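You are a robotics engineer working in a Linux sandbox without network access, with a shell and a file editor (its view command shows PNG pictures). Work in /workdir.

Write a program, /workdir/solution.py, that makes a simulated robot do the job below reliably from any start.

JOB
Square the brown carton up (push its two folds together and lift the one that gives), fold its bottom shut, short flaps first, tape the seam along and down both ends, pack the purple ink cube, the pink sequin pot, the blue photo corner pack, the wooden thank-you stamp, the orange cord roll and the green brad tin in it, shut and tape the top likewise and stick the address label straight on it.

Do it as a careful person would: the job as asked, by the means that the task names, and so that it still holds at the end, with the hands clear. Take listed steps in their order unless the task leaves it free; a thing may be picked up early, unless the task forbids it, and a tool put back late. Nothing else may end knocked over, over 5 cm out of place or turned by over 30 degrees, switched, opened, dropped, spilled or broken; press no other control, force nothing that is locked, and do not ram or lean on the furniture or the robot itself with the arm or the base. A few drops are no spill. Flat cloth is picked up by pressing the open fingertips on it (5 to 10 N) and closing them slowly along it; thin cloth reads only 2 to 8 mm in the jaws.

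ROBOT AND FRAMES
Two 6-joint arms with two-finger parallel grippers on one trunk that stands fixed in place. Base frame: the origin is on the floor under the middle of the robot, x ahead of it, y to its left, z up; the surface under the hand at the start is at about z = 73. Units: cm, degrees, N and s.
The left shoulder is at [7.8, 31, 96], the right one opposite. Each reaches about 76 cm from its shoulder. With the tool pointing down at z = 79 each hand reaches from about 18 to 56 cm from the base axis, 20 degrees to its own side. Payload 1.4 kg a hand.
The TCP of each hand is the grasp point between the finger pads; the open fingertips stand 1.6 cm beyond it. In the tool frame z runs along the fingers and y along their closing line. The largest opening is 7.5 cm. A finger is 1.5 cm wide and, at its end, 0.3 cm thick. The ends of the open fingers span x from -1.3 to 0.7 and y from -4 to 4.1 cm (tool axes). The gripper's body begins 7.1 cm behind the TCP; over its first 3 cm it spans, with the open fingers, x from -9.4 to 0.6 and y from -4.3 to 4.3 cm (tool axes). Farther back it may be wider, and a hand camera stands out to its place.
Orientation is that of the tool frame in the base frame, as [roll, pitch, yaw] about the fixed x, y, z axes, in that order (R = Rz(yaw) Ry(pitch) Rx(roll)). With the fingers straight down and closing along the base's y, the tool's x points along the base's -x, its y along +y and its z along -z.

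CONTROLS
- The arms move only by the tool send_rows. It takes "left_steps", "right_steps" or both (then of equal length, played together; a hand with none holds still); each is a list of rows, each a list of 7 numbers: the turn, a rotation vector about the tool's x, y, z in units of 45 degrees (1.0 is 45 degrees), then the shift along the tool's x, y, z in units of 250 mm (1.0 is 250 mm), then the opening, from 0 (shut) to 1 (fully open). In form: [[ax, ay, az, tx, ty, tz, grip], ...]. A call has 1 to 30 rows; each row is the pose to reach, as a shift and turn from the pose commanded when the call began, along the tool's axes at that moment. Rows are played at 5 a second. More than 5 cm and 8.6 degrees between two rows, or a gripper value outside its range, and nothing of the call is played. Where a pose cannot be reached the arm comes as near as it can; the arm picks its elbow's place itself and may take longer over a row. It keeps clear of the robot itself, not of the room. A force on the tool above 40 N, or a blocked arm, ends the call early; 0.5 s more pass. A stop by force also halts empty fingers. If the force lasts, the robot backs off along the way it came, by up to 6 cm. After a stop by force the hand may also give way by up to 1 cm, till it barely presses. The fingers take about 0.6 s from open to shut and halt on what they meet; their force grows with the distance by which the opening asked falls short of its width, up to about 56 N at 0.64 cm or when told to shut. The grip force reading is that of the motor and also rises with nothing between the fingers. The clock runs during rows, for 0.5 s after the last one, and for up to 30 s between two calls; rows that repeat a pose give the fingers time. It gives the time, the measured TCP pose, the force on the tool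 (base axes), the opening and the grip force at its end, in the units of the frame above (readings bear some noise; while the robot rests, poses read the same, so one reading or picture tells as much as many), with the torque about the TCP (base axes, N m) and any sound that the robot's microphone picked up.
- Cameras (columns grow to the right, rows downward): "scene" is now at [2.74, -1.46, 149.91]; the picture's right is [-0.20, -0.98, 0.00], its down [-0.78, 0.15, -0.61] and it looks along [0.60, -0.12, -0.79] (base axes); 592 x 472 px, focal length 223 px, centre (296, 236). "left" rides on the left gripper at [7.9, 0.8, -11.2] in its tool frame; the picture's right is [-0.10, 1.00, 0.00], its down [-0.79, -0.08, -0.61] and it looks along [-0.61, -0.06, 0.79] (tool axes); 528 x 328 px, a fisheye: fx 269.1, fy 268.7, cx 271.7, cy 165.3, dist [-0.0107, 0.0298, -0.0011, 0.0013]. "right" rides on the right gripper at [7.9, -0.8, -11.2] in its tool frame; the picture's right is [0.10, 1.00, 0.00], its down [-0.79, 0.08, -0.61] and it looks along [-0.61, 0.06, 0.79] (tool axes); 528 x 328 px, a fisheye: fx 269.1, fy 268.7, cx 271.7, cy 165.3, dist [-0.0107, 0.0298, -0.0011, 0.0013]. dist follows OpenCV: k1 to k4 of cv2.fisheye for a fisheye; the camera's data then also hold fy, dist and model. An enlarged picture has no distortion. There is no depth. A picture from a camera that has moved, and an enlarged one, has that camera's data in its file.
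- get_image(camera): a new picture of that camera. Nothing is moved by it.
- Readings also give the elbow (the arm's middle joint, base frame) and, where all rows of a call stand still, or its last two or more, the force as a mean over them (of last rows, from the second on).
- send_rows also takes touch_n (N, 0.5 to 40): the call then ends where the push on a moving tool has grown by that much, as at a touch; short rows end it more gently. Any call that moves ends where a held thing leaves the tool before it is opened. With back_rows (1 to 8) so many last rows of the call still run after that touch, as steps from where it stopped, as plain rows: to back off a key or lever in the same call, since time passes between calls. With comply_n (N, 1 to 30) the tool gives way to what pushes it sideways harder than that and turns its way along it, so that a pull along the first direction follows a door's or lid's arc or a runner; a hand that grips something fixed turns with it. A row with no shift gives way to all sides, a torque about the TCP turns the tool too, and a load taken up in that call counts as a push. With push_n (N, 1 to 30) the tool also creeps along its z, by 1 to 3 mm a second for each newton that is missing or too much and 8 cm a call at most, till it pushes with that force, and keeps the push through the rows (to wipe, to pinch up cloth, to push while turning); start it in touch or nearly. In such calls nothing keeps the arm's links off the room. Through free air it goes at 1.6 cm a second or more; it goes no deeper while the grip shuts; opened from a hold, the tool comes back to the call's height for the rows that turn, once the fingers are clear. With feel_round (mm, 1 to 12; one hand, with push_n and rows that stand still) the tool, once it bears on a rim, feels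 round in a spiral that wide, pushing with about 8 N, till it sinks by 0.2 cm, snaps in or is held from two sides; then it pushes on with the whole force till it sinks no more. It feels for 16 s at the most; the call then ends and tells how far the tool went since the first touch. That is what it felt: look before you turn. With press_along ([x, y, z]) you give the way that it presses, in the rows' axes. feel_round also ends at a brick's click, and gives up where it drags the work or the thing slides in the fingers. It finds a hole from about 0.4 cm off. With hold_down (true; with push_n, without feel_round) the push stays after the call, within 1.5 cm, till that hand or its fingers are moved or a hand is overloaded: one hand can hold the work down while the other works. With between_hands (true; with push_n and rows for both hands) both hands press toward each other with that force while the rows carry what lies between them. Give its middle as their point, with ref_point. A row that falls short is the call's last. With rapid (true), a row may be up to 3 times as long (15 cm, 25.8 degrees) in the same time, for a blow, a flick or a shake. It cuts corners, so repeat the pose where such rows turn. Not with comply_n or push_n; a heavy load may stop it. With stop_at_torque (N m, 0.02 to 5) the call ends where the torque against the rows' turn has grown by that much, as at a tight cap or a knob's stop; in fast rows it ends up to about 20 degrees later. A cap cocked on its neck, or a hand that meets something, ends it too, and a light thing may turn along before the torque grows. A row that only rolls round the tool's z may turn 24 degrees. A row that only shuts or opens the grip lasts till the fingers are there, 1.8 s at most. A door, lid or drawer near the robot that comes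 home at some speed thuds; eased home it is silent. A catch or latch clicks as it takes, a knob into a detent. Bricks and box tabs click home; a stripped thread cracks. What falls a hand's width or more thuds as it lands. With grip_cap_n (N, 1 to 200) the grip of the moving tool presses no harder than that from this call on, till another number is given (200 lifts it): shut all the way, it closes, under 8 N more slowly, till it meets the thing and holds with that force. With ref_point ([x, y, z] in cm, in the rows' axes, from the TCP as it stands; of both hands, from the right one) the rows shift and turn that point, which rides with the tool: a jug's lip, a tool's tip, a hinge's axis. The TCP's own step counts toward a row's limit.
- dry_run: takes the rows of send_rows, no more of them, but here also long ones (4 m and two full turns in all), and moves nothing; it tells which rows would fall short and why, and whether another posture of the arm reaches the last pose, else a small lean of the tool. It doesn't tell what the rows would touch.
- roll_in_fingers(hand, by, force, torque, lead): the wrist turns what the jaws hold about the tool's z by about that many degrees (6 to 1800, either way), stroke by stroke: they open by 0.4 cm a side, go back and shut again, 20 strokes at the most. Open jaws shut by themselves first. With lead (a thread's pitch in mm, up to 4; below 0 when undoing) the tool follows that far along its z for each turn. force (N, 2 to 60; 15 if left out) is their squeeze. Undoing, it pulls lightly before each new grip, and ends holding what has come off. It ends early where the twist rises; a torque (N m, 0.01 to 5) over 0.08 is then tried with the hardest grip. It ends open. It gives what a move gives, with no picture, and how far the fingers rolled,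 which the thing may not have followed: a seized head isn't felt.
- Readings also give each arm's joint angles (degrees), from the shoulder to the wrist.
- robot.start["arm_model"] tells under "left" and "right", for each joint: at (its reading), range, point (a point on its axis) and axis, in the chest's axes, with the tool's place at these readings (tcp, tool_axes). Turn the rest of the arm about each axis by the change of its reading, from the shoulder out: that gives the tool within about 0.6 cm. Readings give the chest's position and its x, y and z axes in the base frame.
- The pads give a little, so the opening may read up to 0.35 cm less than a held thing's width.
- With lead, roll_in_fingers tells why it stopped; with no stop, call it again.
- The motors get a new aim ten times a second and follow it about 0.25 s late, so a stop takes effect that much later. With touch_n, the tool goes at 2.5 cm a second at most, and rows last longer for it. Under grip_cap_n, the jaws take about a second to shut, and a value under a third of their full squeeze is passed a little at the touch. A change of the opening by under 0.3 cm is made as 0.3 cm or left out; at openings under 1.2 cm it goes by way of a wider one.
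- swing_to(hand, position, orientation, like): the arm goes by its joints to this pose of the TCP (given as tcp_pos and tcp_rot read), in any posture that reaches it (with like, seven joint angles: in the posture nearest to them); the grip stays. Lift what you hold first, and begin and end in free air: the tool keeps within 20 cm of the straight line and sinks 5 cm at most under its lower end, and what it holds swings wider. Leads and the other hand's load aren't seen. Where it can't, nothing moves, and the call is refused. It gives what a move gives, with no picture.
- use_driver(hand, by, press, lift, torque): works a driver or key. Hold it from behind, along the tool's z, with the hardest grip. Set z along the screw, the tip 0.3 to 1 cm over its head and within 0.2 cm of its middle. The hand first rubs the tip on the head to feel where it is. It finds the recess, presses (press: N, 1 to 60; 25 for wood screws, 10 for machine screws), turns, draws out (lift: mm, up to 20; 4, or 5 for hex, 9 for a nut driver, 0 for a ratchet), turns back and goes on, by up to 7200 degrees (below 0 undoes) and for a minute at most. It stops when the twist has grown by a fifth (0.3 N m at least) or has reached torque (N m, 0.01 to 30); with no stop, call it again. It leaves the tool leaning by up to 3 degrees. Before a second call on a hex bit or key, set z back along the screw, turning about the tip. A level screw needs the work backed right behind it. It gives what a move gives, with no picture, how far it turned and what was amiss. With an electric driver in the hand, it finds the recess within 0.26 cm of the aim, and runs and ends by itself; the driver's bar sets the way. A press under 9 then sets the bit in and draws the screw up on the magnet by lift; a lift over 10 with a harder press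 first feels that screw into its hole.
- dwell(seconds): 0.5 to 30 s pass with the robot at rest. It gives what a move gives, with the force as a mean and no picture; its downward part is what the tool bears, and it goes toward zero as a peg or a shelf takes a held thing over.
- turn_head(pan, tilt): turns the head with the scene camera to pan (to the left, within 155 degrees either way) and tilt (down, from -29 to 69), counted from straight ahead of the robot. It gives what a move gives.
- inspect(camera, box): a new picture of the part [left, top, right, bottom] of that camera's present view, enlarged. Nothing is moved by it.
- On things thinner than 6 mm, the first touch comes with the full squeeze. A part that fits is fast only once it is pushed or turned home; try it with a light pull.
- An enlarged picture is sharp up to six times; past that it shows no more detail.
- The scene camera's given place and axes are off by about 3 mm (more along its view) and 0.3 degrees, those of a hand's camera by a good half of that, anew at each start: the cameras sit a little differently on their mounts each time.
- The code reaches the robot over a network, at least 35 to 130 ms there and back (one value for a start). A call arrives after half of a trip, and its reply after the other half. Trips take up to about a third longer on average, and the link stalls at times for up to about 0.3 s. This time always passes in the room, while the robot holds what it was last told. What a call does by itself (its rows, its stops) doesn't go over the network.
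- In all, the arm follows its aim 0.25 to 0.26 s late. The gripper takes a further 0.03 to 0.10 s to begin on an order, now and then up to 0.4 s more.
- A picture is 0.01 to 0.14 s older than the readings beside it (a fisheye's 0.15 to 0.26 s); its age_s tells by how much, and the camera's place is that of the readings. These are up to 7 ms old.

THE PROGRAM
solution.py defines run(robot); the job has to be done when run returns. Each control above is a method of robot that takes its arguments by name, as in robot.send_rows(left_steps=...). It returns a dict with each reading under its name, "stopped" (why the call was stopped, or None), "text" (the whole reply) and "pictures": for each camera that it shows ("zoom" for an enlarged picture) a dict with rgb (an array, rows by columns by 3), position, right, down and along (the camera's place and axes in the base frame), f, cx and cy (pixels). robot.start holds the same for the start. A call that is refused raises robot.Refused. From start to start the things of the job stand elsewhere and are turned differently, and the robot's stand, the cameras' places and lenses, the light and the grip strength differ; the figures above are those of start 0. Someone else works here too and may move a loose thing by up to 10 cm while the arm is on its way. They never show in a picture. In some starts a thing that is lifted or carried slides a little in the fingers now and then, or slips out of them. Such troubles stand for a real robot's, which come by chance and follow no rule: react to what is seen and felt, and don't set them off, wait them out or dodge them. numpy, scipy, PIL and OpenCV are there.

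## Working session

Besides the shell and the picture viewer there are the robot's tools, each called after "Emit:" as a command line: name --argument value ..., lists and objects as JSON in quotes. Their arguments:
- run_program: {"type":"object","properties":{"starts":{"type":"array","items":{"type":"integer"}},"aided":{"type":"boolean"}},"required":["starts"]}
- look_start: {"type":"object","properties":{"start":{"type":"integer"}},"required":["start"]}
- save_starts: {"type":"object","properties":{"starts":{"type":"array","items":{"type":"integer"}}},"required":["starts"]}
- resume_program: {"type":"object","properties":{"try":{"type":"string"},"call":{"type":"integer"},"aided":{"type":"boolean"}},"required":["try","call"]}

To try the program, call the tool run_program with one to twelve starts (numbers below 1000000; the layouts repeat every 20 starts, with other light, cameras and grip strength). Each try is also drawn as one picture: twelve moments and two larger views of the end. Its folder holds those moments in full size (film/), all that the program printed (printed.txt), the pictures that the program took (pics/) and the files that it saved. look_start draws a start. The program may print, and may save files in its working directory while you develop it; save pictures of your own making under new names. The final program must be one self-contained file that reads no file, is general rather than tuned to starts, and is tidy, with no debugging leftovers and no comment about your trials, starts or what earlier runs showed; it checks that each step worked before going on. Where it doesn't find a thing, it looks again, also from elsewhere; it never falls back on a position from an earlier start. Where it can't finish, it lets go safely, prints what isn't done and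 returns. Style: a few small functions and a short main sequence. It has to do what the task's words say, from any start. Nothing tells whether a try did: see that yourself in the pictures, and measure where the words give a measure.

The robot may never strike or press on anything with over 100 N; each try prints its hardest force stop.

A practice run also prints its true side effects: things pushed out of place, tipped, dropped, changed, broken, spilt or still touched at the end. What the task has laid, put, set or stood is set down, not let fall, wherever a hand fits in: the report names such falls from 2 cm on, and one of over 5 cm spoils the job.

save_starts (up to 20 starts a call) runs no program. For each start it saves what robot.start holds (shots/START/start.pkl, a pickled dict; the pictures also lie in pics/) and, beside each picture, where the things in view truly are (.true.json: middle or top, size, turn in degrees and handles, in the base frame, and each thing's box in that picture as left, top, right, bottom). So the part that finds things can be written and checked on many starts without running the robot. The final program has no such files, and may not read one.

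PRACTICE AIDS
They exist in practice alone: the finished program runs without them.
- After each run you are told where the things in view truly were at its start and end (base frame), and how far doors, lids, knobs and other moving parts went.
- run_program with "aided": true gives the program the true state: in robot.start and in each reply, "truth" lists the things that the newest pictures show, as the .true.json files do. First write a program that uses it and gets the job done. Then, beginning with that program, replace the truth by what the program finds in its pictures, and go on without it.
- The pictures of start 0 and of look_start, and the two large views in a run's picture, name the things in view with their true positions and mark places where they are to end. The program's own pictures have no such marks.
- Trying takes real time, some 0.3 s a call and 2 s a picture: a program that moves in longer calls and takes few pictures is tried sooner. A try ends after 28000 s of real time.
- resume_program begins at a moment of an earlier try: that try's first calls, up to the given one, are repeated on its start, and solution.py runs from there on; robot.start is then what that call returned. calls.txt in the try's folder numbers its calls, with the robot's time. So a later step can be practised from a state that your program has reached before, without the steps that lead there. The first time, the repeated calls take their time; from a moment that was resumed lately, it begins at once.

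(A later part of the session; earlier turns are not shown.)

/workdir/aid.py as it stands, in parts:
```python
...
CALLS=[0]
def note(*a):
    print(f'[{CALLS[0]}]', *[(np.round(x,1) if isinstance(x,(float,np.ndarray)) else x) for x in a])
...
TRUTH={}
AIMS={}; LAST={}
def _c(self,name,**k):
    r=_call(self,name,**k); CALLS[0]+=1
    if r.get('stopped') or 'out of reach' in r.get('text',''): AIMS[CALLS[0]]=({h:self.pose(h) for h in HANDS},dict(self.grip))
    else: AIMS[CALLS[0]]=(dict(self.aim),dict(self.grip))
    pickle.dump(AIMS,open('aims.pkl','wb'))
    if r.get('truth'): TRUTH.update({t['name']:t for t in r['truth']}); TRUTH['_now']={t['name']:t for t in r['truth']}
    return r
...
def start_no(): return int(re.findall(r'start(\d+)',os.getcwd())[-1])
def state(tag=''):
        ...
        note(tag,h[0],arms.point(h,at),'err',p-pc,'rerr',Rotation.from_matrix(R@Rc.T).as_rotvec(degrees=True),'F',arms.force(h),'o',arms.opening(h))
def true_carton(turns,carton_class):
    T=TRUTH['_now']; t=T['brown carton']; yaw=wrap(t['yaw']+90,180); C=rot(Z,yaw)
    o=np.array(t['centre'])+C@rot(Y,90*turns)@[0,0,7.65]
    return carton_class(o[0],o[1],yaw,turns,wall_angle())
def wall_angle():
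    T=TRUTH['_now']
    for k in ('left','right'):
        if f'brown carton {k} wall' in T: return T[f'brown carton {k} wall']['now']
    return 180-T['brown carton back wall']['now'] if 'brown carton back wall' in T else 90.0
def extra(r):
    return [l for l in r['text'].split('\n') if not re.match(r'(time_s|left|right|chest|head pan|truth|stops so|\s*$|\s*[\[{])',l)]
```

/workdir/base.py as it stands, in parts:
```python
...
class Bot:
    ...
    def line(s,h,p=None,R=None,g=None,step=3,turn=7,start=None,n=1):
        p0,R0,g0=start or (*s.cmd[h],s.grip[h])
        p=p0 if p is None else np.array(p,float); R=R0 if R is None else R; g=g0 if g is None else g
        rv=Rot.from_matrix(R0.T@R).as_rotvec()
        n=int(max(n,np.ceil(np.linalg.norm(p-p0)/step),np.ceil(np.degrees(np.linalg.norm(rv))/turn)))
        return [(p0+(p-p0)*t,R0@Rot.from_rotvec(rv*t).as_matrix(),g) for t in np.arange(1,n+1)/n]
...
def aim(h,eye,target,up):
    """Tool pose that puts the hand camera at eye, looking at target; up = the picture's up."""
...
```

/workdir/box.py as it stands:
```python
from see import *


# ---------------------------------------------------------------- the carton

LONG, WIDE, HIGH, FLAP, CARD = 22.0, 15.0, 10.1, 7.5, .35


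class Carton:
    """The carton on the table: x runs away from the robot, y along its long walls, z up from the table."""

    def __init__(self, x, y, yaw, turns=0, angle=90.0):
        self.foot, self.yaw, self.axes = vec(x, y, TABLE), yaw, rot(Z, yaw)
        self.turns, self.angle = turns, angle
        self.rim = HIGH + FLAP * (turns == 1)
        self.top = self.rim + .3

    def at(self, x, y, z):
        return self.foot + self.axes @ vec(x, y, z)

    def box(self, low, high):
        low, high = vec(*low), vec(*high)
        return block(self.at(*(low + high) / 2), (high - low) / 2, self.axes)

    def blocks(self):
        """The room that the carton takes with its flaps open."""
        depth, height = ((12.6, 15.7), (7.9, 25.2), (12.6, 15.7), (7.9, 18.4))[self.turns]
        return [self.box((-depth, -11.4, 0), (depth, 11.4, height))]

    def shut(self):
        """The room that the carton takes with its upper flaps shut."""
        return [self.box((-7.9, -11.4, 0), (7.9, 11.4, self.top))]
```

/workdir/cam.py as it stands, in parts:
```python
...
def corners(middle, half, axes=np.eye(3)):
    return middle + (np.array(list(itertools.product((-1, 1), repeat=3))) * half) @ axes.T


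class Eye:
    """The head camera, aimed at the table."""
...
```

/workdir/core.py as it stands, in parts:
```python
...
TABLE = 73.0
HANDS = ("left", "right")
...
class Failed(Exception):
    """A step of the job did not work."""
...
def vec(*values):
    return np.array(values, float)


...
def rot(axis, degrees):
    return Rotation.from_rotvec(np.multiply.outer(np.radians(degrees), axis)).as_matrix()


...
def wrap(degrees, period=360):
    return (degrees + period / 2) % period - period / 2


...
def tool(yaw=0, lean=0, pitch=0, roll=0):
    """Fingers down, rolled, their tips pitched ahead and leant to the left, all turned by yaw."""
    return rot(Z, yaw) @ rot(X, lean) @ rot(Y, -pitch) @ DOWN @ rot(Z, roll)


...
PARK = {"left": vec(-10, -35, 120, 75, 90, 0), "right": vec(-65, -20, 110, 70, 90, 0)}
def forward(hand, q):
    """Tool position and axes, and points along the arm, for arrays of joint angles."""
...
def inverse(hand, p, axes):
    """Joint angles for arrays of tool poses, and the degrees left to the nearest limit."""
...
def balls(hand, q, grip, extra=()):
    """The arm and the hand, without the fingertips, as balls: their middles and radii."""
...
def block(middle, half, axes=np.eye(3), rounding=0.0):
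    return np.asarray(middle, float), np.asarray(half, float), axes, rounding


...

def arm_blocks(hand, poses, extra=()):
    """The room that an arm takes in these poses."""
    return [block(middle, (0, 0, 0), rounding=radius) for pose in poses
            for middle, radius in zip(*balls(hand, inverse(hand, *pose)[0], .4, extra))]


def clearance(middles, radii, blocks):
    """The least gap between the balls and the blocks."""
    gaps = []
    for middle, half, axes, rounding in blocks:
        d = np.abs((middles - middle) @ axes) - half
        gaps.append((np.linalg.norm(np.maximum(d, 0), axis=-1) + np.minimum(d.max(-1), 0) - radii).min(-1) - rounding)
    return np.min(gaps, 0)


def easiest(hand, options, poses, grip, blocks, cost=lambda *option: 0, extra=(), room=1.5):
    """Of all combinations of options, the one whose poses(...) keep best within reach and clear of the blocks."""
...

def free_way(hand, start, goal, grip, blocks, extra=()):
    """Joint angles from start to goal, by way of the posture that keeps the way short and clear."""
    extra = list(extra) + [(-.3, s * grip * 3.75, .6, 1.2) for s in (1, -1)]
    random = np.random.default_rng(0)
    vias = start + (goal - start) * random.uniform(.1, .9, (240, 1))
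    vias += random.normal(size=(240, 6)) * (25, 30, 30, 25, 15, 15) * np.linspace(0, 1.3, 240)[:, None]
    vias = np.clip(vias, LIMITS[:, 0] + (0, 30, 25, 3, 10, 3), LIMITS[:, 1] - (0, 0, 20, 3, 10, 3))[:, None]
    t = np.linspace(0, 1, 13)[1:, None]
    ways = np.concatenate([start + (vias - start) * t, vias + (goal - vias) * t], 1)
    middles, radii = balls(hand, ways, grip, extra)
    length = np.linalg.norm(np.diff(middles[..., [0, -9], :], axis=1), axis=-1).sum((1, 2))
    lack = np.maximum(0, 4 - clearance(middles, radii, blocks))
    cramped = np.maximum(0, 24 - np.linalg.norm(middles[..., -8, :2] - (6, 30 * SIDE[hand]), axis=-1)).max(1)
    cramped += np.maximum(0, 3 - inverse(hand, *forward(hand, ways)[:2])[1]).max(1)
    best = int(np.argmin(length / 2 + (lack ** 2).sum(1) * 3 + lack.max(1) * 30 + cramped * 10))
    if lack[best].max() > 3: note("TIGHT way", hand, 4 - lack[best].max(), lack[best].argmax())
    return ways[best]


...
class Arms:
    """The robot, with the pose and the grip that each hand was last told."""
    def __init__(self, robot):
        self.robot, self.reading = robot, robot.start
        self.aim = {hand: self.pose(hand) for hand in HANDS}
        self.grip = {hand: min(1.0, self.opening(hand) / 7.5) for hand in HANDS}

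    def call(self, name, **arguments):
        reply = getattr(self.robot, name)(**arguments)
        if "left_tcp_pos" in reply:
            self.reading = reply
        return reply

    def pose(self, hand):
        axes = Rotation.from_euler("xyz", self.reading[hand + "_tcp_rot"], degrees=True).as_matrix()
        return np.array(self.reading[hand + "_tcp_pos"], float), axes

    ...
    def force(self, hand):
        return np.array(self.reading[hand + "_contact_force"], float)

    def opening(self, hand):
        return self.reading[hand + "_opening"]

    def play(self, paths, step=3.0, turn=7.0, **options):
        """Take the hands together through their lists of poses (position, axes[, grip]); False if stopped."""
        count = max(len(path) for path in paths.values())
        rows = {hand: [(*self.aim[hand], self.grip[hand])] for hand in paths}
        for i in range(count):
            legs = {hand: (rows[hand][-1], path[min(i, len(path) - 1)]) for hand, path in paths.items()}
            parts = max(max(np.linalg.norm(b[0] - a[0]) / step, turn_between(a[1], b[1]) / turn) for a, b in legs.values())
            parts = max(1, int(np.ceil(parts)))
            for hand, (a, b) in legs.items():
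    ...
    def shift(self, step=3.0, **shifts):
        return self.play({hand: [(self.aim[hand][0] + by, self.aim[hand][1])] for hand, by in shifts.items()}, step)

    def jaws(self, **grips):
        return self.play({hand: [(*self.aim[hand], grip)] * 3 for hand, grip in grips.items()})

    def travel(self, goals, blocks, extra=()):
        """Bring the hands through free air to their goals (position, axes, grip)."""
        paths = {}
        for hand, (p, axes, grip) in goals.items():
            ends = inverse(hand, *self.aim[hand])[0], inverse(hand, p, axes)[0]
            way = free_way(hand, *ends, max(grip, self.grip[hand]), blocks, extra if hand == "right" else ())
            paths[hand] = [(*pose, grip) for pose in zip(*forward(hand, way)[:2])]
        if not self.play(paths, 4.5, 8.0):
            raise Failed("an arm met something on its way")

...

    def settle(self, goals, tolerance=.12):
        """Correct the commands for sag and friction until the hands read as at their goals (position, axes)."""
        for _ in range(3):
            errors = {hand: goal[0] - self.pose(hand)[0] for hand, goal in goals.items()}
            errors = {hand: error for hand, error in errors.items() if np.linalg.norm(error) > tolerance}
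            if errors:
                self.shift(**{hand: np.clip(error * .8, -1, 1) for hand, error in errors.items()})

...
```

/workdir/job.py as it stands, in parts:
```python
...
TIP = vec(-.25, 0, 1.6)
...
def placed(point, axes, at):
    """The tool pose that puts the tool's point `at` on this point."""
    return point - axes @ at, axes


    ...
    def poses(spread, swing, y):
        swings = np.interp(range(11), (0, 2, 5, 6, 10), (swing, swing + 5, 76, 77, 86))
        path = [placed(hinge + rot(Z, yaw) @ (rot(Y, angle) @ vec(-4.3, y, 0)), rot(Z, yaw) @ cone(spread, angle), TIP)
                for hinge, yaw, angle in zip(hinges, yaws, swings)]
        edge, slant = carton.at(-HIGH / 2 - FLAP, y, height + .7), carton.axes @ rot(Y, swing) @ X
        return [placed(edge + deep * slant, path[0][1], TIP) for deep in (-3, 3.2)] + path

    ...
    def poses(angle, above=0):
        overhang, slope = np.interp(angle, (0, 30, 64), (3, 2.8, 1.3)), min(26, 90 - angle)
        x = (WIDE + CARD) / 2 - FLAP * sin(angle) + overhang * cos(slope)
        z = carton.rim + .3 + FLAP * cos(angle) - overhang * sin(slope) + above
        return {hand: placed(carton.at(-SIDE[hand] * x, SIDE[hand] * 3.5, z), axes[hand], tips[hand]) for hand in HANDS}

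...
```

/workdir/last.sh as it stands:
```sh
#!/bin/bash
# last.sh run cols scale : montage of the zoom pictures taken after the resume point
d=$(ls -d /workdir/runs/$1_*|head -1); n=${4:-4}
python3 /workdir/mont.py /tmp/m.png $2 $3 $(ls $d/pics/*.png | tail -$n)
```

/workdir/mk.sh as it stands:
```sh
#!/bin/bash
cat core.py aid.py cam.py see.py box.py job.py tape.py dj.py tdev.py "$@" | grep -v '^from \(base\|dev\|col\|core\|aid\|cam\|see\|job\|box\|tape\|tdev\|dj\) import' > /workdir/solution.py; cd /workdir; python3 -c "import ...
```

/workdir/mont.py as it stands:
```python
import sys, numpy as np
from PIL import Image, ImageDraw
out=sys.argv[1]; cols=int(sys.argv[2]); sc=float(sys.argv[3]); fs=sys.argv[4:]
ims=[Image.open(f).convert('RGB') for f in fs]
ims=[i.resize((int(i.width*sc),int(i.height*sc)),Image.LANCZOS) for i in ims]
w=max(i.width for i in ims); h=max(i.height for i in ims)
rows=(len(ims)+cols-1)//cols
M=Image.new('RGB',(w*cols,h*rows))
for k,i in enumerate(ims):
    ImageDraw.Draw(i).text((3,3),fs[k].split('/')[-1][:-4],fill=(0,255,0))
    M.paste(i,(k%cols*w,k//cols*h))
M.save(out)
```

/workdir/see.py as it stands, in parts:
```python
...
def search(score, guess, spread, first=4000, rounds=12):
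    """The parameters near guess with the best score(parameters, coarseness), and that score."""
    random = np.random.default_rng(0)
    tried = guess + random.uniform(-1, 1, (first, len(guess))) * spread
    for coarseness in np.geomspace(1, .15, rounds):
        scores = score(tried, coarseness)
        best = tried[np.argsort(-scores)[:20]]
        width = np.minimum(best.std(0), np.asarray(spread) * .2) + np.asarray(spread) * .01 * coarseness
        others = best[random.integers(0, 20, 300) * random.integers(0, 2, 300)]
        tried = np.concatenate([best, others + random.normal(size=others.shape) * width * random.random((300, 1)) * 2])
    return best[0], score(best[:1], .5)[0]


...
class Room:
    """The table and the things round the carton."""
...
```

View /tmp/m.png

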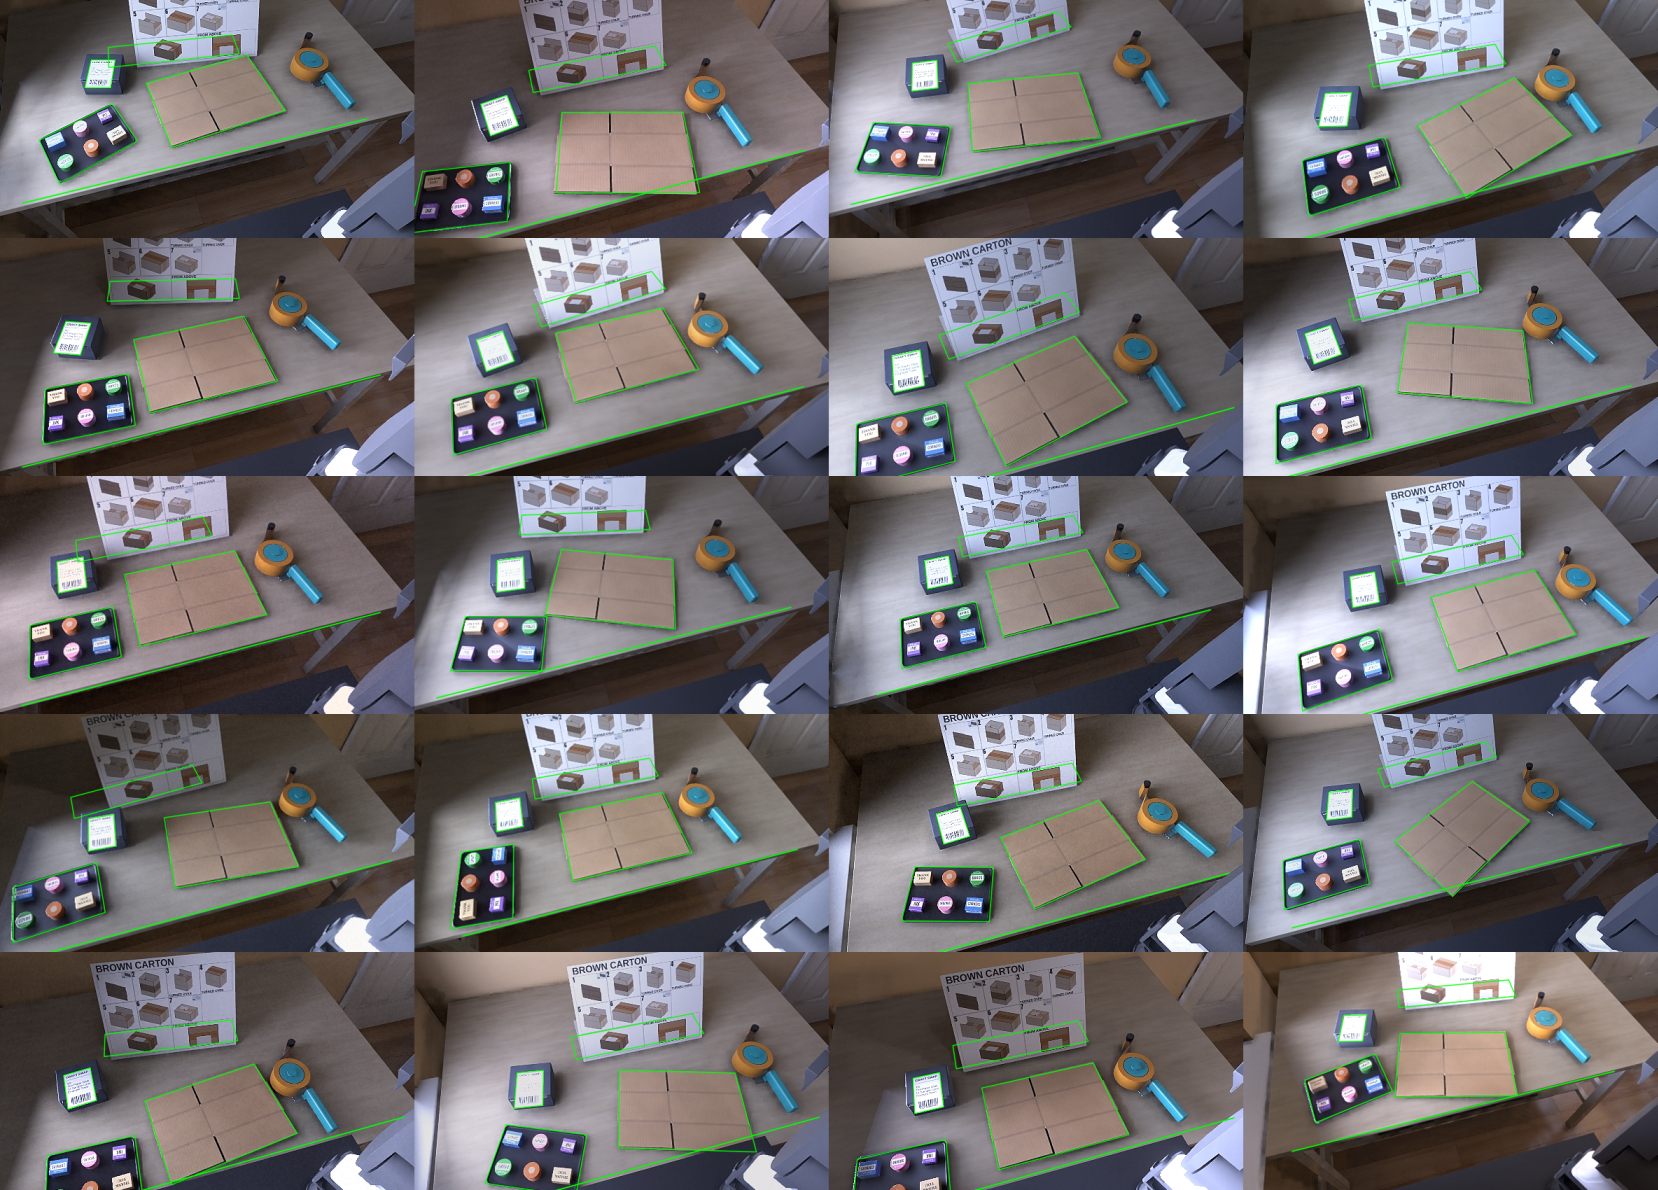

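```bash
cd /workdir; mkdir -p old; cp core.py job.py tape.py box.py dj.py see.py old/; mv e*.py g*.py h?.py s1.py t2.py fit.py top.py lib0.py dev.py col.py kin.py base.py v1.py old/ 
python3 - <<'E'
s=open('core.py').read()
a=s.index('def arm_blocks'); b=s.index('def clearance')
s=s[:a]+'''def arm_blocks(hand, poses, extra=(), spare=3.0):
    """The room that an arm claims from the other one in these poses."""
    return [block(middle, (0, 0, 0), rounding=radius + spare) for pose in poses
            for middle, radius in zip(*balls(hand, inverse(hand, *pose)[0], .4, extra))]


'''+s[b:]
s=s.replace('''def free_way(hand, start, goal, grip, blocks, extra=()):''','''def free_way(hand, start, goal, grip, blocks, extra, seed):''').replace('''    random = np.random.default_rng(0)
    vias = start''','''    random = np.random.default_rng(seed)
    vias = start''')
a=s.index('    def travel('); b=s.index('    def settle(')
s=s[:a]+'''    def travel(self, hand, goal, grip, blocks):
        """Bring a hand through free air, round the blocks and the other arm, to its goal pose."""
        other, = set(HANDS) - {hand}
        blocks = blocks + arm_blocks(other, [self.pose(other)], self.load[other])
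        for seed in range(3):
            ends = inverse(hand, *self.aim[hand])[0], inverse(hand, *goal)[0]
            way = free_way(hand, *ends, max(grip, self.grip[hand]), blocks, self.load[hand], seed)
            if self.play({hand: [(*pose, grip) for pose in zip(*forward(hand, way)[:2])]}, 4.5, 8.0):
                return
        raise Failed("an arm does not get through")

'''+s[b:]
s=s.replace('''        self.grip = {hand: min(1.0, self.opening(hand) / 7.5) for hand in HANDS}
''','''        self.grip = {hand: min(1.0, self.opening(hand) / 7.5) for hand in HANDS}
        self.load = dict.fromkeys(HANDS, ())
''')
s=s.replace('''    def play(self, paths''','''    def heard(self, sound):
        return any(line.startswith("heard") and sound in line for line in self.reading["text"].splitlines())

    def play(self, paths''')
open('core.py','w').write(s)
E
grep -h -o "heard[^']*" runs/06[56]_start1/printed.txt | sort | uniq -c; grep -h "heard" runs/066_start1/printed.txt | head -3; grep -h -i "snap" runs/06*_start1/printed.txt | head -3
```

```text
      4 heard: rip  f90 b90
      4 heard: rip C[28.0, -17.2, 85.6] -93.0
[146] -9.0 1.2 e [-0.5  0.1  0. ] mis [0.  0.8 0.8] F [ 0.2 -1.2 10. ] heard: rip C[28.0, -17.2, 85.6] -93.0
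[147] -7.8 1.2 e [-0.5  0.3 -0.2] mis [0.  0.8 0.6] F [ 0.4 -2.  10.6] heard: rip C[28.0, -17.2, 85.6] -93.0
[149] -5.4 1.2 e [ 0.   0.1 -0.1] mis [0.  0.8 0.5] F [-0.3 -1.8  9.7] heard: rip C[28.0, -17.2, 85.6] -93.0
[170] 12 12 -25 at [ 0.6 12.1 12. ] F [-0.4 -2.1 -2. ] off [ 0.4 -1.1  0.8] heard: snap C[27.7, -17.0, 85.6] -93.0 90 f90 b90
[188] heard: snap
```

```bash
cd /workdir; cat > box.py <<'E'
from see import *


# ---------------------------------------------------------------- the carton

LONG, WIDE, HIGH, FLAP, CARD = 22.0, 15.0, 10.1, 7.5, .35
FLAT, LYING, BOTTOM_UP, LYING_TAPED, UPRIGHT = range(5)


class Carton:
    """The carton on the table: x runs away from the robot, y along its long walls, z up from the table."""

    def __init__(self, x, y, yaw, stance, shut=False):
        self.foot, self.yaw, self.axes = vec(x, y, TABLE), yaw, rot(Z, yaw)
        self.stance, self.shut = stance, shut
        self.rim = HIGH + FLAP * (stance == BOTTOM_UP)
        self.top = self.rim + .3

    def at(self, x, y, z):
        return self.foot + self.axes @ vec(x, y, z)

    def box(self, low, high):
        low, high = vec(*low), vec(*high)
        return block(self.at(*(low + high) / 2), (high - low) / 2, self.axes)

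    def blocks(self):
        """The room that the carton takes."""
        if self.stance == FLAT:
            return [self.box((-12.6, -26, 0), (12.6, 11, 1.2))]
        if self.stance in (LYING, LYING_TAPED):
            return [self.box((-12.6, -11.4, 0), (12.6 if self.stance == LYING else 5.4, 11.4, 15.7))]
        return [self.box((-7.9, -11.4, 0), (7.9, 11.4, self.top if self.shut else self.top + FLAP))]


# ---------------------------------------------------------------- what all steps share

class Job:
    """The arms, the head camera and what is known of the table."""

    def blocks(self):
        return self.room.blocks() + self.carton.blocks()

    def travel(self, hand, goal, grip, also=()):
        self.arms.travel(hand, goal, grip, self.blocks() + list(also))

    def park(self, *hands):
        for hand in hands or HANDS:
            goal = forward(hand, PARK[hand])[:2]
            if np.linalg.norm(self.arms.aim[hand][0] - goal[0]) > 1:
                self.travel(hand, goal, self.arms.grip[hand])

    def middle_place(self, stance):
        """Where both hands reach into the carton."""
        return Carton(max(42, self.room.edge + 9), -15.5, -5, stance)

    def side_place(self, stance):
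        """Where the right arm passes over the left one with the gun."""
        return Carton(max(43, self.room.edge + 9.5), -24.5, -12, stance)
E
cat > dj.py <<'E'
from tape import *
def true_carton(stance,shut=False):
    T=TRUTH['_now']; t=T['brown carton']; yaw=wrap(t['yaw']+90,180); C=rot(Z,yaw)
    o=np.array(t['centre'])+C@rot(Y,90*max(0,stance-1))@[0,0,7.65]
    return Carton(o[0],o[1],yaw,stance,shut)
class Dev(Job):
    def __init__(s,robot,run=None,resume=False,stance=FLAT,shut=False):
        s.arms=Arms(robot)
        if resume:
            d=pickle.load(open(f'/workdir/rooms/{start_no()}.pkl','rb')); s.room=Room.__new__(Room); s.room.__dict__.update(d['room'])
            s.eye=Eye.__new__(Eye); s.eye.arms=s.arms; s.eye.whole=d['whole']
            TRUTH['_now']={t['name']:t for t in robot.start.get('truth') or []}
            CALLS[0]=resume
            AIMS.update({k:v for k,v in pickle.load(open(f'/workdir/runs/{run}/aims.pkl','rb')).items() if k<=resume})
            s.arms.aim,s.arms.grip=map(dict,AIMS[resume][:2])
            if len(AIMS[resume])>2: s.carton,s.room.__dict__,s.arms.load=pickle.loads(AIMS[resume][2]); s.carton=Carton(*s.carton)
            else: s.carton=true_carton(stance,shut)
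        else:
            for h in HANDS: s.arms.travel(h,forward(h,PARK[h])[:2],1,[block((50,0,63),(100,100,20))])
            s.eye=Eye(s.arms)
            s.room=Room(s.eye.look(corners(vec(48,-15,73),(32,55,0))))
            pickle.dump(dict(room=s.room.__dict__,whole=s.eye.whole),open(f'/workdir/rooms/{start_no()}.pkl','wb'))
            s.carton=true_carton(FLAT)
        LAST['job']=s
    def locate(s,guess):
        p=s.eye.look(corners(guess.at(0,0,11),(17,19,13))); s.carton=true_carton(guess.stance,guess.shut); state()
        c=s.carton; note('carton',c.foot[:2],c.yaw)
        pickle.dump(dict(pic=p,truth=TRUTH['_now'],stance=c.stance,shut=c.shut,guess=(*guess.foot[:2],guess.yaw),arms={h:s.arms.pose(h) for h in HANDS}),open(f'look{CALLS[0]}.pkl','wb'))
        return c
    def look(s): s.eye.look(corners(s.carton.at(0,0,11),(13,14,12))); state()
E
python3 - <<'E'
s=open('aid.py').read()
s=s.replace("""    pickle.dump(AIMS,open""","""    j=LAST.get('job')
    if j: c=j.carton; AIMS[CALLS[0]]+=(pickle.dumps(((*c.foot[:2],c.yaw,c.stance,c.shut),j.room.__dict__,self.load)),)
    if CALLS[0]%1==0: pickle.dump(AIMS,open""")
a=s.index('def true_carton'); b=s.index('def wall_angle')
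s=s[:a]+s[b:]
open('aid.py','w').write(s)
E
cat > tdev.py <<'E'
from dj import *
def brief():
    T=TRUTH['_now']; t=T.get('brown carton',{})
    return f"C{t.get('centre')} {t.get('yaw')} {t.get('tilt')} "+' '.join(f"{k.split()[2][0]}{t['now']:.0f}" for k,t in T.items() if 'flap' in k and k.split()[2] in('front','back') and t['now']>5)
def thing(word):
    return ' '.join(f"{t.get('centre')} yaw {t.get('yaw')} tilt {t.get('tilt')} z {t.get('foot_top_z')}" for k,t in TRUTH['_now'].items() if word in k)
E
cat > t1.py <<'E'
from tdev import *
def run(robot):
    job=Dev(robot); arms=job.arms
    t=TRUTH['address label']; mid=np.array(t['centre']); yaw=t['yaw']+90; L=rot(Z,yaw)
    def poses(el,roll):
        R=tool(yaw,0,90-el,roll)
        return [placed(mid+L@vec(x,0,0),R,TIP) for x in (-9,-3.9)]
    path=poses(*easiest('left',((10,15,20,25),(90,-90)),poses,.3,job.blocks(),lambda el,roll: el))
    job.travel('left',path[0],.3); arms.settle({'left':path[0]})
    def pic(c): job.eye.look(corners(c,(9,9,6))); note(thing('address'),arms.opening('left'),arms.force('left'),*extra(arms.reading))
    arms.call('get_image',camera='left')
    arms.shift(1,left=path[1][0]-path[0][0]); pic(mid)
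    arms.jaws(left=0); pic(mid)
    for d in (vec(-1,0,1),vec(-2,0,2),vec(-4,0,3),vec(-5,0,3)):
        arms.shift(1,left=L@d); pic(arms.pose('left')[0]+4*X)
    arms.call('get_image',camera='left')
E
./mk.sh t1.py
```

```text
(no output)
```

Emit:
run_program --starts '[1]' --aided true

```text
start 1: the program ran to its end; ended at 31 s after 20 calls; force stops 0; side effects: swap label is still touched; picture: runs/072_start1/film.png
truly, at the start (base frame, cm): brown carton middle [41.7, -12.7, 73.2], turned -106.0 degrees; purple ink cube middle [35.2, 30.9, 74.6], turned -102.0 degrees; brown carton inside top [37.4, -11.5, 80.8], turned -106.0 degrees; pink sequin pot middle [34.1, 23.4, 74.8], turned -97.0 degrees; blue photo corner pack middle [33.0, 15.9, 74.7], turned -101.0 degrees; wooden thank-you stamp middle [42.7, 29.8, 74.7], turned -96.0 degrees; orange cord roll middle [41.6, 22.3, 74.9], turned -100.0 degrees; green brad tin middle [40.5, 14.8, 74.5], turned -95.0 degrees; address label middle [55.6, 11.2, 80.5], turned -80.0 degrees; brown carton left bottom flap middle [34.5, -7.0, 73.8], turned to 0.0 degrees (shut 90.0, open 0.0); brown carton front bottom flap middle [33.2, -10.2, 73.2], turned to 0.0 degrees (shut 90.0, open 0.0); brown carton left wall middle [42.7, -9.3, 73.8], turned to 2.0 degrees (shut 90.0, open 0.0); brown carton back bottom flap middle [29.0, -24.6, 74.1], turned to 0.0 degrees (shut 90.0, open 0.0); supplies tray middle [37.9, 22.8, 73.5], turned -98.0 degrees; brown carton back wall middle [37.5, -27.1, 74.1], turned to 178.0 degrees (shut 90.0, open 0.0); brown carton left top flap middle [50.8, -11.7, 73.8], turned to 0.0 degrees (shut 90.0, open 0.0)
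truly, at the end (base frame, cm): brown carton middle [41.7, -12.7, 73.2], turned -106.0 degrees; brown carton inside top [37.4, -11.5, 80.8], turned -106.0 degrees; pink sequin pot middle [34.1, 23.4, 74.8], turned -97.0 degrees; blue photo corner pack middle [33.0, 15.9, 74.7], turned -101.0 degrees; wooden thank-you stamp middle [42.7, 29.8, 74.7], turned -96.0 degrees; orange cord roll middle [41.6, 22.3, 74.9], turned -100.0 degrees; green brad tin middle [40.5, 14.8, 74.5], turned -95.0 degrees; address label middle [43.7, 9.0, 87.4], turned -81.0 degrees; supplies tray middle [37.9, 22.8, 73.5], turned -98.0 degrees; brown carton left bottom flap middle [34.5, -7.0, 73.8], turned to 0.0 degrees (shut 90.0, open 0.0); label feeder middle [58.2, 11.6, 76.7], turned -80.0 degrees; brown carton left wall middle [42.7, -9.3, 73.8], turned to 2.0 degrees (shut 90.0, open 0.0); brown carton front bottom flap middle [33.2, -10.2, 73.2], turned to 0.0 degrees (shut 90.0, open 0.0); brown carton left top flap middle [50.8, -11.7, 73.8], turned to 0.0 degrees (shut 90.0, open 0.0); brown carton front top flap middle [50.2, -15.2, 73.2], turned to 0.0 degrees (shut 90.0, open 0.0); brown carton back bottom flap middle [29.0, -24.6, 74.1], turned to 0.0 degrees (shut 90.0, open 0.0)
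truly, parts that move: brown carton left bottom flap turns from 90 (shut) to 0 (open) degrees: 0 at the start, 0 to 0 on the way, 0 at the end; brown carton front bottom flap turns from 90 (shut) to 0 (open) degrees: 0 at the start, 0 to 0 on the way, 0 at the end; brown carton left wall turns from 90 (shut) to 0 (open) degrees: 2 at the start, 2 to 2 on the way, 2 at the end; brown carton back bottom flap turns from 90 (shut) to 0 (open) degrees: 0 at the start, 0 to 0 on the way, 0 at the end; brown carton back wall turns from 90 (shut) to 0 (open) degrees: 178 at the start, 178 to 178 on the way, 178 at the end; brown carton left top flap turns from 90 (shut) to 0 (open) degrees: 0 at the start, 0 to 0 on the way, 0 at the end; brown carton front top flap turns from 90 (shut) to 0 (open) degrees: 0 at the start, 0 to 0 on the way, 0 at the end; window handle turns from 0 (shut) to 90 (open) degrees: 0 at the start, 0 to 0 on the way, 0 at the end
[5] easiest left (10, 90) margin 16.0 gap 2.0
[9] [55.6, 11.2, 80.5] yaw -80.0 tilt 0 z [80.4, 80.6] 2.2 [-0.6  0.6  0.5]
[11] [55.6, 11.2, 80.8] yaw -80.0 tilt 0 z [80.5, 81.2] 0.0 [-1.4 -1.7  2.6]
[13] [54.8, 11.2, 81.0] yaw -81.0 tilt 3 z [80.5, 81.4] 0.0 [-0.2 -0.7 -1.7]
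[15] [52.7, 10.8, 82.0] yaw -81.0 tilt 17 z [80.5, 83.4] 0.0 [ 0.6 -0.3 -2.1]
[17] [48.5, 9.9, 84.4] yaw -81.0 tilt 26 z [82.2, 86.5] 0.0 [ 1.1  0.6 -2.3]
[19] [43.7, 9.0, 87.4] yaw -81.0 tilt 26 z [85.2, 89.5] 0.0 [ 0.8 -0.3 -1.1]
```

```bash
cd /workdir; python3 mont.py /tmp/m.png 4 0.65 $(ls runs/072_start1/pics/*.png | tail -8)
```

```text
(no output)
```

View /tmp/m.png

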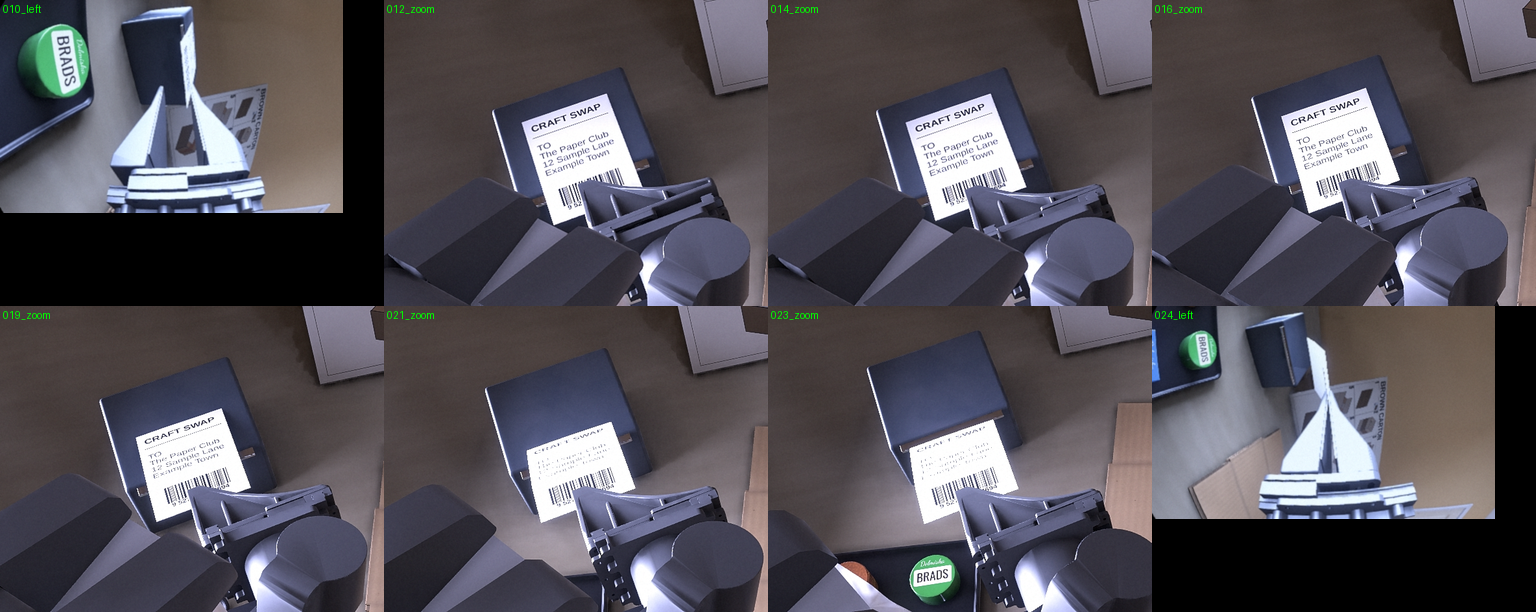

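```bash
cd /workdir; cat > t1.py <<'E'
from tdev import *
def run(robot):
    job=Dev(robot,'072_start1',20); arms=job.arms; c=job.carton
    def pic(q): job.eye.look(corners(q,(9,9,6))); note(thing('address'),arms.opening('left'),arms.force('left'),*extra(arms.reading))
    R=tool(c.yaw-90,0,62,90)
    spot=c.at(0,5,1.1)
    job.travel('left',placed(spot+10*Z,R,TIP),0); arms.settle({'left':placed(spot+10*Z,R,TIP)})
    pic(spot-3*Y+5*Z)
    for d in (4,2,2,1.5):
        arms.shift(1,left=-d*Z); pic(spot-3*Y)
    arms.jaws(left=.15); pic(spot-3*Y)
    for d in (1,2,3):
        arms.shift(1,left=c.axes@vec(0,d,.1*d)); pic(spot-3*Y)
E
./mk.sh t1.py
```

```text
(no output)
```

Emit:
resume_program --try "072_start1" --call 20 --aided true

```text
start 1: the program crashed; ended at 46 s after 3 calls; force stops 0; side effects: swap label is still touched; picture: runs/073_start1/film.png
truly, at the start (base frame, cm): brown carton middle [41.7, -12.7, 73.2], turned -106.0 degrees; purple ink cube middle [35.2, 30.9, 74.6], turned -102.0 degrees; brown carton inside top [37.4, -11.5, 80.8], turned -106.0 degrees; pink sequin pot middle [34.1, 23.4, 74.8], turned -97.0 degrees; blue photo corner pack middle [33.0, 15.9, 74.7], turned -101.0 degrees; wooden thank-you stamp middle [42.7, 29.8, 74.7], turned -96.0 degrees; orange cord roll middle [41.6, 22.3, 74.9], turned -100.0 degrees; green brad tin middle [40.5, 14.8, 74.5], turned -95.0 degrees; address label middle [55.6, 11.2, 80.5], turned -80.0 degrees; brown carton left bottom flap middle [34.5, -7.0, 73.8], turned to 0.0 degrees (shut 90.0, open 0.0); brown carton front bottom flap middle [33.2, -10.2, 73.2], turned to 0.0 degrees (shut 90.0, open 0.0); brown carton left wall middle [42.7, -9.3, 73.8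], turned to 2.0 degrees (shut 90.0, open 0.0); brown carton back bottom flap middle [29.0, -24.6, 74.1], turned to 0.0 degrees (shut 90.0, open 0.0); supplies tray middle [37.9, 22.8, 73.5], turned -98.0 degrees; brown carton back wall middle [37.5, -27.1, 74.1], turned to 178.0 degrees (shut 90.0, open 0.0); brown carton left top flap middle [50.8, -11.7, 73.8], turned to 0.0 degrees (shut 90.0, open 0.0)
truly, at the end (base frame, cm): brown carton middle [41.7, -12.7, 73.2], turned -106.0 degrees; purple ink cube middle [35.2, 30.9, 74.6], turned -102.0 degrees; brown carton inside top [37.4, -11.5, 80.8], turned -106.0 degrees; pink sequin pot middle [34.1, 23.4, 74.8], turned -97.0 degrees; blue photo corner pack middle [33.0, 15.9, 74.7], turned -101.0 degrees; wooden thank-you stamp middle [42.7, 29.8, 74.7], turned -96.0 degrees; orange cord roll middle [41.6, 22.3, 74.9], turned -100.0 degrees; green brad tin middle [40.5, 14.8, 74.5], turned -95.0 degrees; address label middle [41.6, -8.3, 79.7], turned -173.0 degrees; brown carton left wall middle [42.7, -9.3, 73.8], turned to 2.0 degrees (shut 90.0, open 0.0); brown carton left bottom flap middle [34.5, -7.0, 73.8], turned to 0.0 degrees (shut 90.0, open 0.0); brown carton left top flap middle [50.8, -11.7, 73.8], turned to 0.0 degrees (shut 90.0, open 0.0); brown carton front bottom flap middle [33.2, -10.2, 73.2], turned to 0.0 degrees (shut 90.0, open 0.0); brown carton front top flap middle [50.2, -15.2, 73.2], turned to 0.0 degrees (shut 90.0, open 0.0); label feeder middle [58.2, 11.6, 76.7], turned -80.0 degrees; brown carton back wall middle [37.5, -27.1, 74.1], turned to 178.0 degrees (shut 90.0, open 0.0)
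truly, parts that move: brown carton left bottom flap turns from 90 (shut) to 0 (open) degrees: 0 at the start, 0 to 0 on the way, 0 at the end; brown carton front bottom flap turns from 90 (shut) to 0 (open) degrees: 0 at the start, 0 to 0 on the way, 0 at the end; brown carton left wall turns from 90 (shut) to 0 (open) degrees: 2 at the start, 2 to 2 on the way, 2 at the end; brown carton back bottom flap turns from 90 (shut) to 0 (open) degrees: 0 at the start, 0 to 0 on the way, 0 at the end; brown carton back wall turns from 90 (shut) to 0 (open) degrees: 178 at the start, 178 to 178 on the way, 178 at the end; brown carton left top flap turns from 90 (shut) to 0 (open) degrees: 0 at the start, 0 to 0 on the way, 0 at the end; brown carton front top flap turns from 90 (shut) to 0 (open) degrees: 0 at the start, 0 to 0 on the way, 0 at the end; window handle turns from 0 (shut) to 90 (open) degrees: 0 at the start, 0 to 0 on the way, 0 at the end
[20] REACH left 36 37 [43.7 -6.6 84.9] [  30.   44.   98.   14.   31. -153.]
[21] STOPPED ['left hand out of reach, approached as far as the arm can: row 26 (row 26: joint 6 at its end (1 is at the shoulder); short by 0.4 cm and 3.0 degrees)']
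[21] REACH left 24 25 [43.7 -6.6 84.9] [  30.   44.   98.   14.   31. -153.]
[22] STOPPED ['left hand out of reach, approached as far as the arm can: row 14 (row 14: joint 6 at its end (1 is at the shoulder); short by 0.3 cm and 3.0 degrees)']
[22] REACH left 24 25 [43.7 -6.6 84.9] [  30.   44.   98.   14.   31. -153.]
[23] STOPPED ['left hand out of reach, approached as far as the arm can: row 14 (row 14: joint 6 at its end (1 is at the shoulder); short by 0.2 cm and 3.0 degrees)']
Traceback (most recent call last):
  File "solution.py", line 1035, in run
    job.travel('left',placed(spot+10*Z,R,TIP),0); arms.settle({'left':placed(spot+10*Z,R,TIP)})
    ~~~~~~~~~~^^^^^^^^^^^^^^^^^^^^^^^^^^^^^^^^^^
  File "solution.py", line 545, in travel
    self.arms.travel(hand, goal, grip, self.blocks() + list(also))
    ~~~~~~~~~~~~~~~~^^^^^^^^^^^^^^^^^^^^^^^^^^^^^^^^^^^^^^^^^^^^^^
  File "solution.py", line 269, in travel
    raise Failed("an arm does not get through")
<run_path>.Failed: an arm does not get through
```

```bash
cd /workdir; ./last.sh 073 5 0.55 9
```

```text
(no output)
```

View /tmp/m.png

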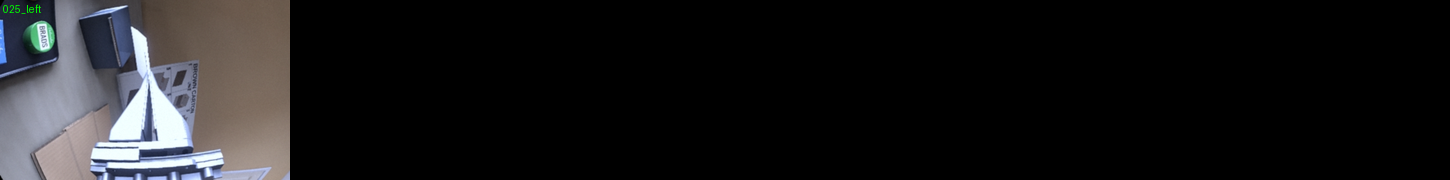

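```bash
cd /workdir; cat > t1.py <<'E'
from tdev import *
def run(robot):
    job=Dev(robot); arms=job.arms; c=job.carton
    t=TRUTH['address label']; mid=np.array(t['centre']); yaw=t['yaw']+90; L=rot(Z,yaw)
    def poses(el,roll):
        R=tool(yaw,0,90-el,roll)
        return [placed(mid+L@vec(x,0,0),R,TIP) for x in (-9,-4.2)]
    path=poses(*easiest('left',((10,15,20,25),(-90,)),poses,.3,job.blocks(),lambda el,roll: el))
    job.travel('left',path[0],.3); arms.settle({'left':path[0]})
    def pic(q): job.eye.look(corners(q,(9,9,6))); note(thing('address'),arms.opening('left'),arms.force('left'),*extra(arms.reading))
    arms.shift(1,left=path[1][0]-path[0][0])
    arms.jaws(left=0)
    arms.shift(1,left=L@vec(-6,0,8))
    R=tool(c.yaw-90,0,62,-90)
    spot=c.at(0,5,1.1)
    job.travel('left',placed(spot+10*Z,R,TIP),0); arms.settle({'left':placed(spot+10*Z,R,TIP)})
    pic(spot-3*Y+5*Z)
    for d in (4,2,2,1.5):
        arms.shift(1,left=-d*Z); pic(spot-3*Y)
    arms.jaws(left=.15); pic(spot-3*Y)
    for d in (1,2,3):
        arms.shift(1,left=c.axes@vec(0,d,.1*d)); pic(spot-3*Y)
E
./mk.sh t1.py
```

```text
(no output)
```

Emit:
run_program --starts '[1]' --aided true

```text
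start 1: the program ran to its end; ended at 45 s after 30 calls; force stops 0; side effects: swap label feed is still touched; swap label is still touched; picture: runs/074_start1/film.png
truly, at the start (base frame, cm): brown carton middle [41.7, -12.7, 73.2], turned -106.0 degrees; purple ink cube middle [35.2, 30.9, 74.6], turned -102.0 degrees; brown carton inside top [37.4, -11.5, 80.8], turned -106.0 degrees; pink sequin pot middle [34.1, 23.4, 74.8], turned -97.0 degrees; blue photo corner pack middle [33.0, 15.9, 74.7], turned -101.0 degrees; wooden thank-you stamp middle [42.7, 29.8, 74.7], turned -96.0 degrees; orange cord roll middle [41.6, 22.3, 74.9], turned -100.0 degrees; green brad tin middle [40.5, 14.8, 74.5], turned -95.0 degrees; address label middle [55.6, 11.2, 80.5], turned -80.0 degrees; brown carton left bottom flap middle [34.5, -7.0, 73.8], turned to 0.0 degrees (shut 90.0, open 0.0); brown carton front bottom flap middle [33.2, -10.2, 73.2], turned to 0.0 degrees (shut 90.0, open 0.0); brown carton left wall middle [42.7, -9.3, 73.8], turned to 2.0 degrees (shut 90.0, open 0.0); brown carton back bottom flap middle [29.0, -24.6, 74.1], turned to 0.0 degrees (shut 90.0, open 0.0); supplies tray middle [37.9, 22.8, 73.5], turned -98.0 degrees; brown carton back wall middle [37.5, -27.1, 74.1], turned to 178.0 degrees (shut 90.0, open 0.0); brown carton left top flap middle [50.8, -11.7, 73.8], turned to 0.0 degrees (shut 90.0, open 0.0)
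truly, at the end (base frame, cm): brown carton middle [42.5, -9.1, 73.2], turned -107.0 degrees; purple ink cube middle [35.2, 30.9, 74.6], turned -102.0 degrees; brown carton inside top [38.2, -7.9, 80.8], turned -107.0 degrees; pink sequin pot middle [34.1, 23.4, 74.8], turned -97.0 degrees; blue photo corner pack middle [33.0, 15.9, 74.7], turned -101.0 degrees; wooden thank-you stamp middle [42.7, 29.8, 74.7], turned -96.0 degrees; orange cord roll middle [41.6, 22.3, 74.9], turned -100.0 degrees; green brad tin middle [40.5, 14.8, 74.5], turned -95.0 degrees; address label middle [42.5, -7.8, 75.4], turned 163.0 degrees; brown carton left wall middle [43.5, -5.8, 73.8], turned to 2.0 degrees (shut 90.0, open 0.0); brown carton left bottom flap middle [35.3, -3.3, 73.8], turned to 0.0 degrees (shut 90.0, open 0.0); brown carton left top flap middle [51.6, -8.2, 73.8], turned to 0.1 degrees (shut 90.0, open 0.0); brown carton front bottom flap middle [34.0, -6.6, 73.2], turned to 0.0 degrees (shut 90.0, open 0.0); brown carton front top flap middle [51.0, -11.7, 73.2], turned to 0.2 degrees (shut 90.0, open 0.0); label feeder middle [58.5, 11.9, 76.7], turned -80.0 degrees; brown carton back wall middle [38.2, -23.5, 74.1], turned to 178.0 degrees (shut 90.0, open 0.0)
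truly, parts that move: brown carton left bottom flap turns from 90 (shut) to 0 (open) degrees: 0 at the start, 0 to 0 on the way, 0 at the end; brown carton front bottom flap turns from 90 (shut) to 0 (open) degrees: 0 at the start, 0 to 0 on the way, 0 at the end; brown carton left wall turns from 90 (shut) to 0 (open) degrees: 2 at the start, 2 to 2 on the way, 2 at the end; brown carton back bottom flap turns from 90 (shut) to 0 (open) degrees: 0 at the start, 0 to 0 on the way, 0 at the end; brown carton back wall turns from 90 (shut) to 0 (open) degrees: 178 at the start, 178 to 178 on the way, 178 at the end; brown carton left top flap turns from 90 (shut) to 0 (open) degrees: 0 at the start, 0 to 0.1 on the way, 0.1 at the end; brown carton front top flap turns from 90 (shut) to 0 (open) degrees: 0 at the start, 0 to 0.2 on the way, 0.2 at the end; window handle turns from 0 (shut) to 90 (open) degrees: 0 at the start, 0 to 0 on the way, 0 at the end
[5] easiest left (15, -90) margin 9.0 gap 1.8
[5] TIGHT way left -0.2 23
[14] [42.2, -10.2, 81.0] yaw 164.0 tilt 43 z [77.2, 84.7] 0.0 [-1.9  0.4 -0.9]
[16] [42.0, -10.4, 77.7] yaw 164.0 tilt 39 z [74.2, 81.2] 0.0 [-1.3  0.   1.9]
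[18] [41.9, -11.0, 76.7] yaw 164.0 tilt 25 z [74.2, 79.1] 0.0 [-2.4  0.5  0.7]
[20] [41.8, -11.1, 75.6] yaw 164.0 tilt 12 z [74.1, 77.1] 0.0 [-0.9  0.5  1.2]
[22] [41.9, -11.2, 75.0] yaw 163.0 tilt 2 z [74.0, 76.0] 0.0 [-2.   2.1  3.2]
[24] [41.9, -11.0, 74.6] yaw 163.0 tilt 2 z [74.0, 75.2] 1.1 [ 2.9 -1.4  0.9]
[26] [41.9, -11.0, 74.5] yaw 163.0 tilt 2 z [74.0, 75.1] 1.1 [-2.2  0.7  0.3] the left wrist leant on something, up to 7 N
[28] [41.9, -10.4, 74.7] yaw 164.0 tilt 2 z [74.0, 75.4] 1.1 [-9.7 -7.1  5.5] the left wrist leant on something, up to 10 N
[30] [42.5, -7.8, 75.4] yaw 163.0 tilt 2 z [74.0, 76.8] 1.1 [-11.1 -11.1   6.5]
```

```bash
cd /workdir; ./last.sh 074 5 0.55 9
```

```text
(no output)
```

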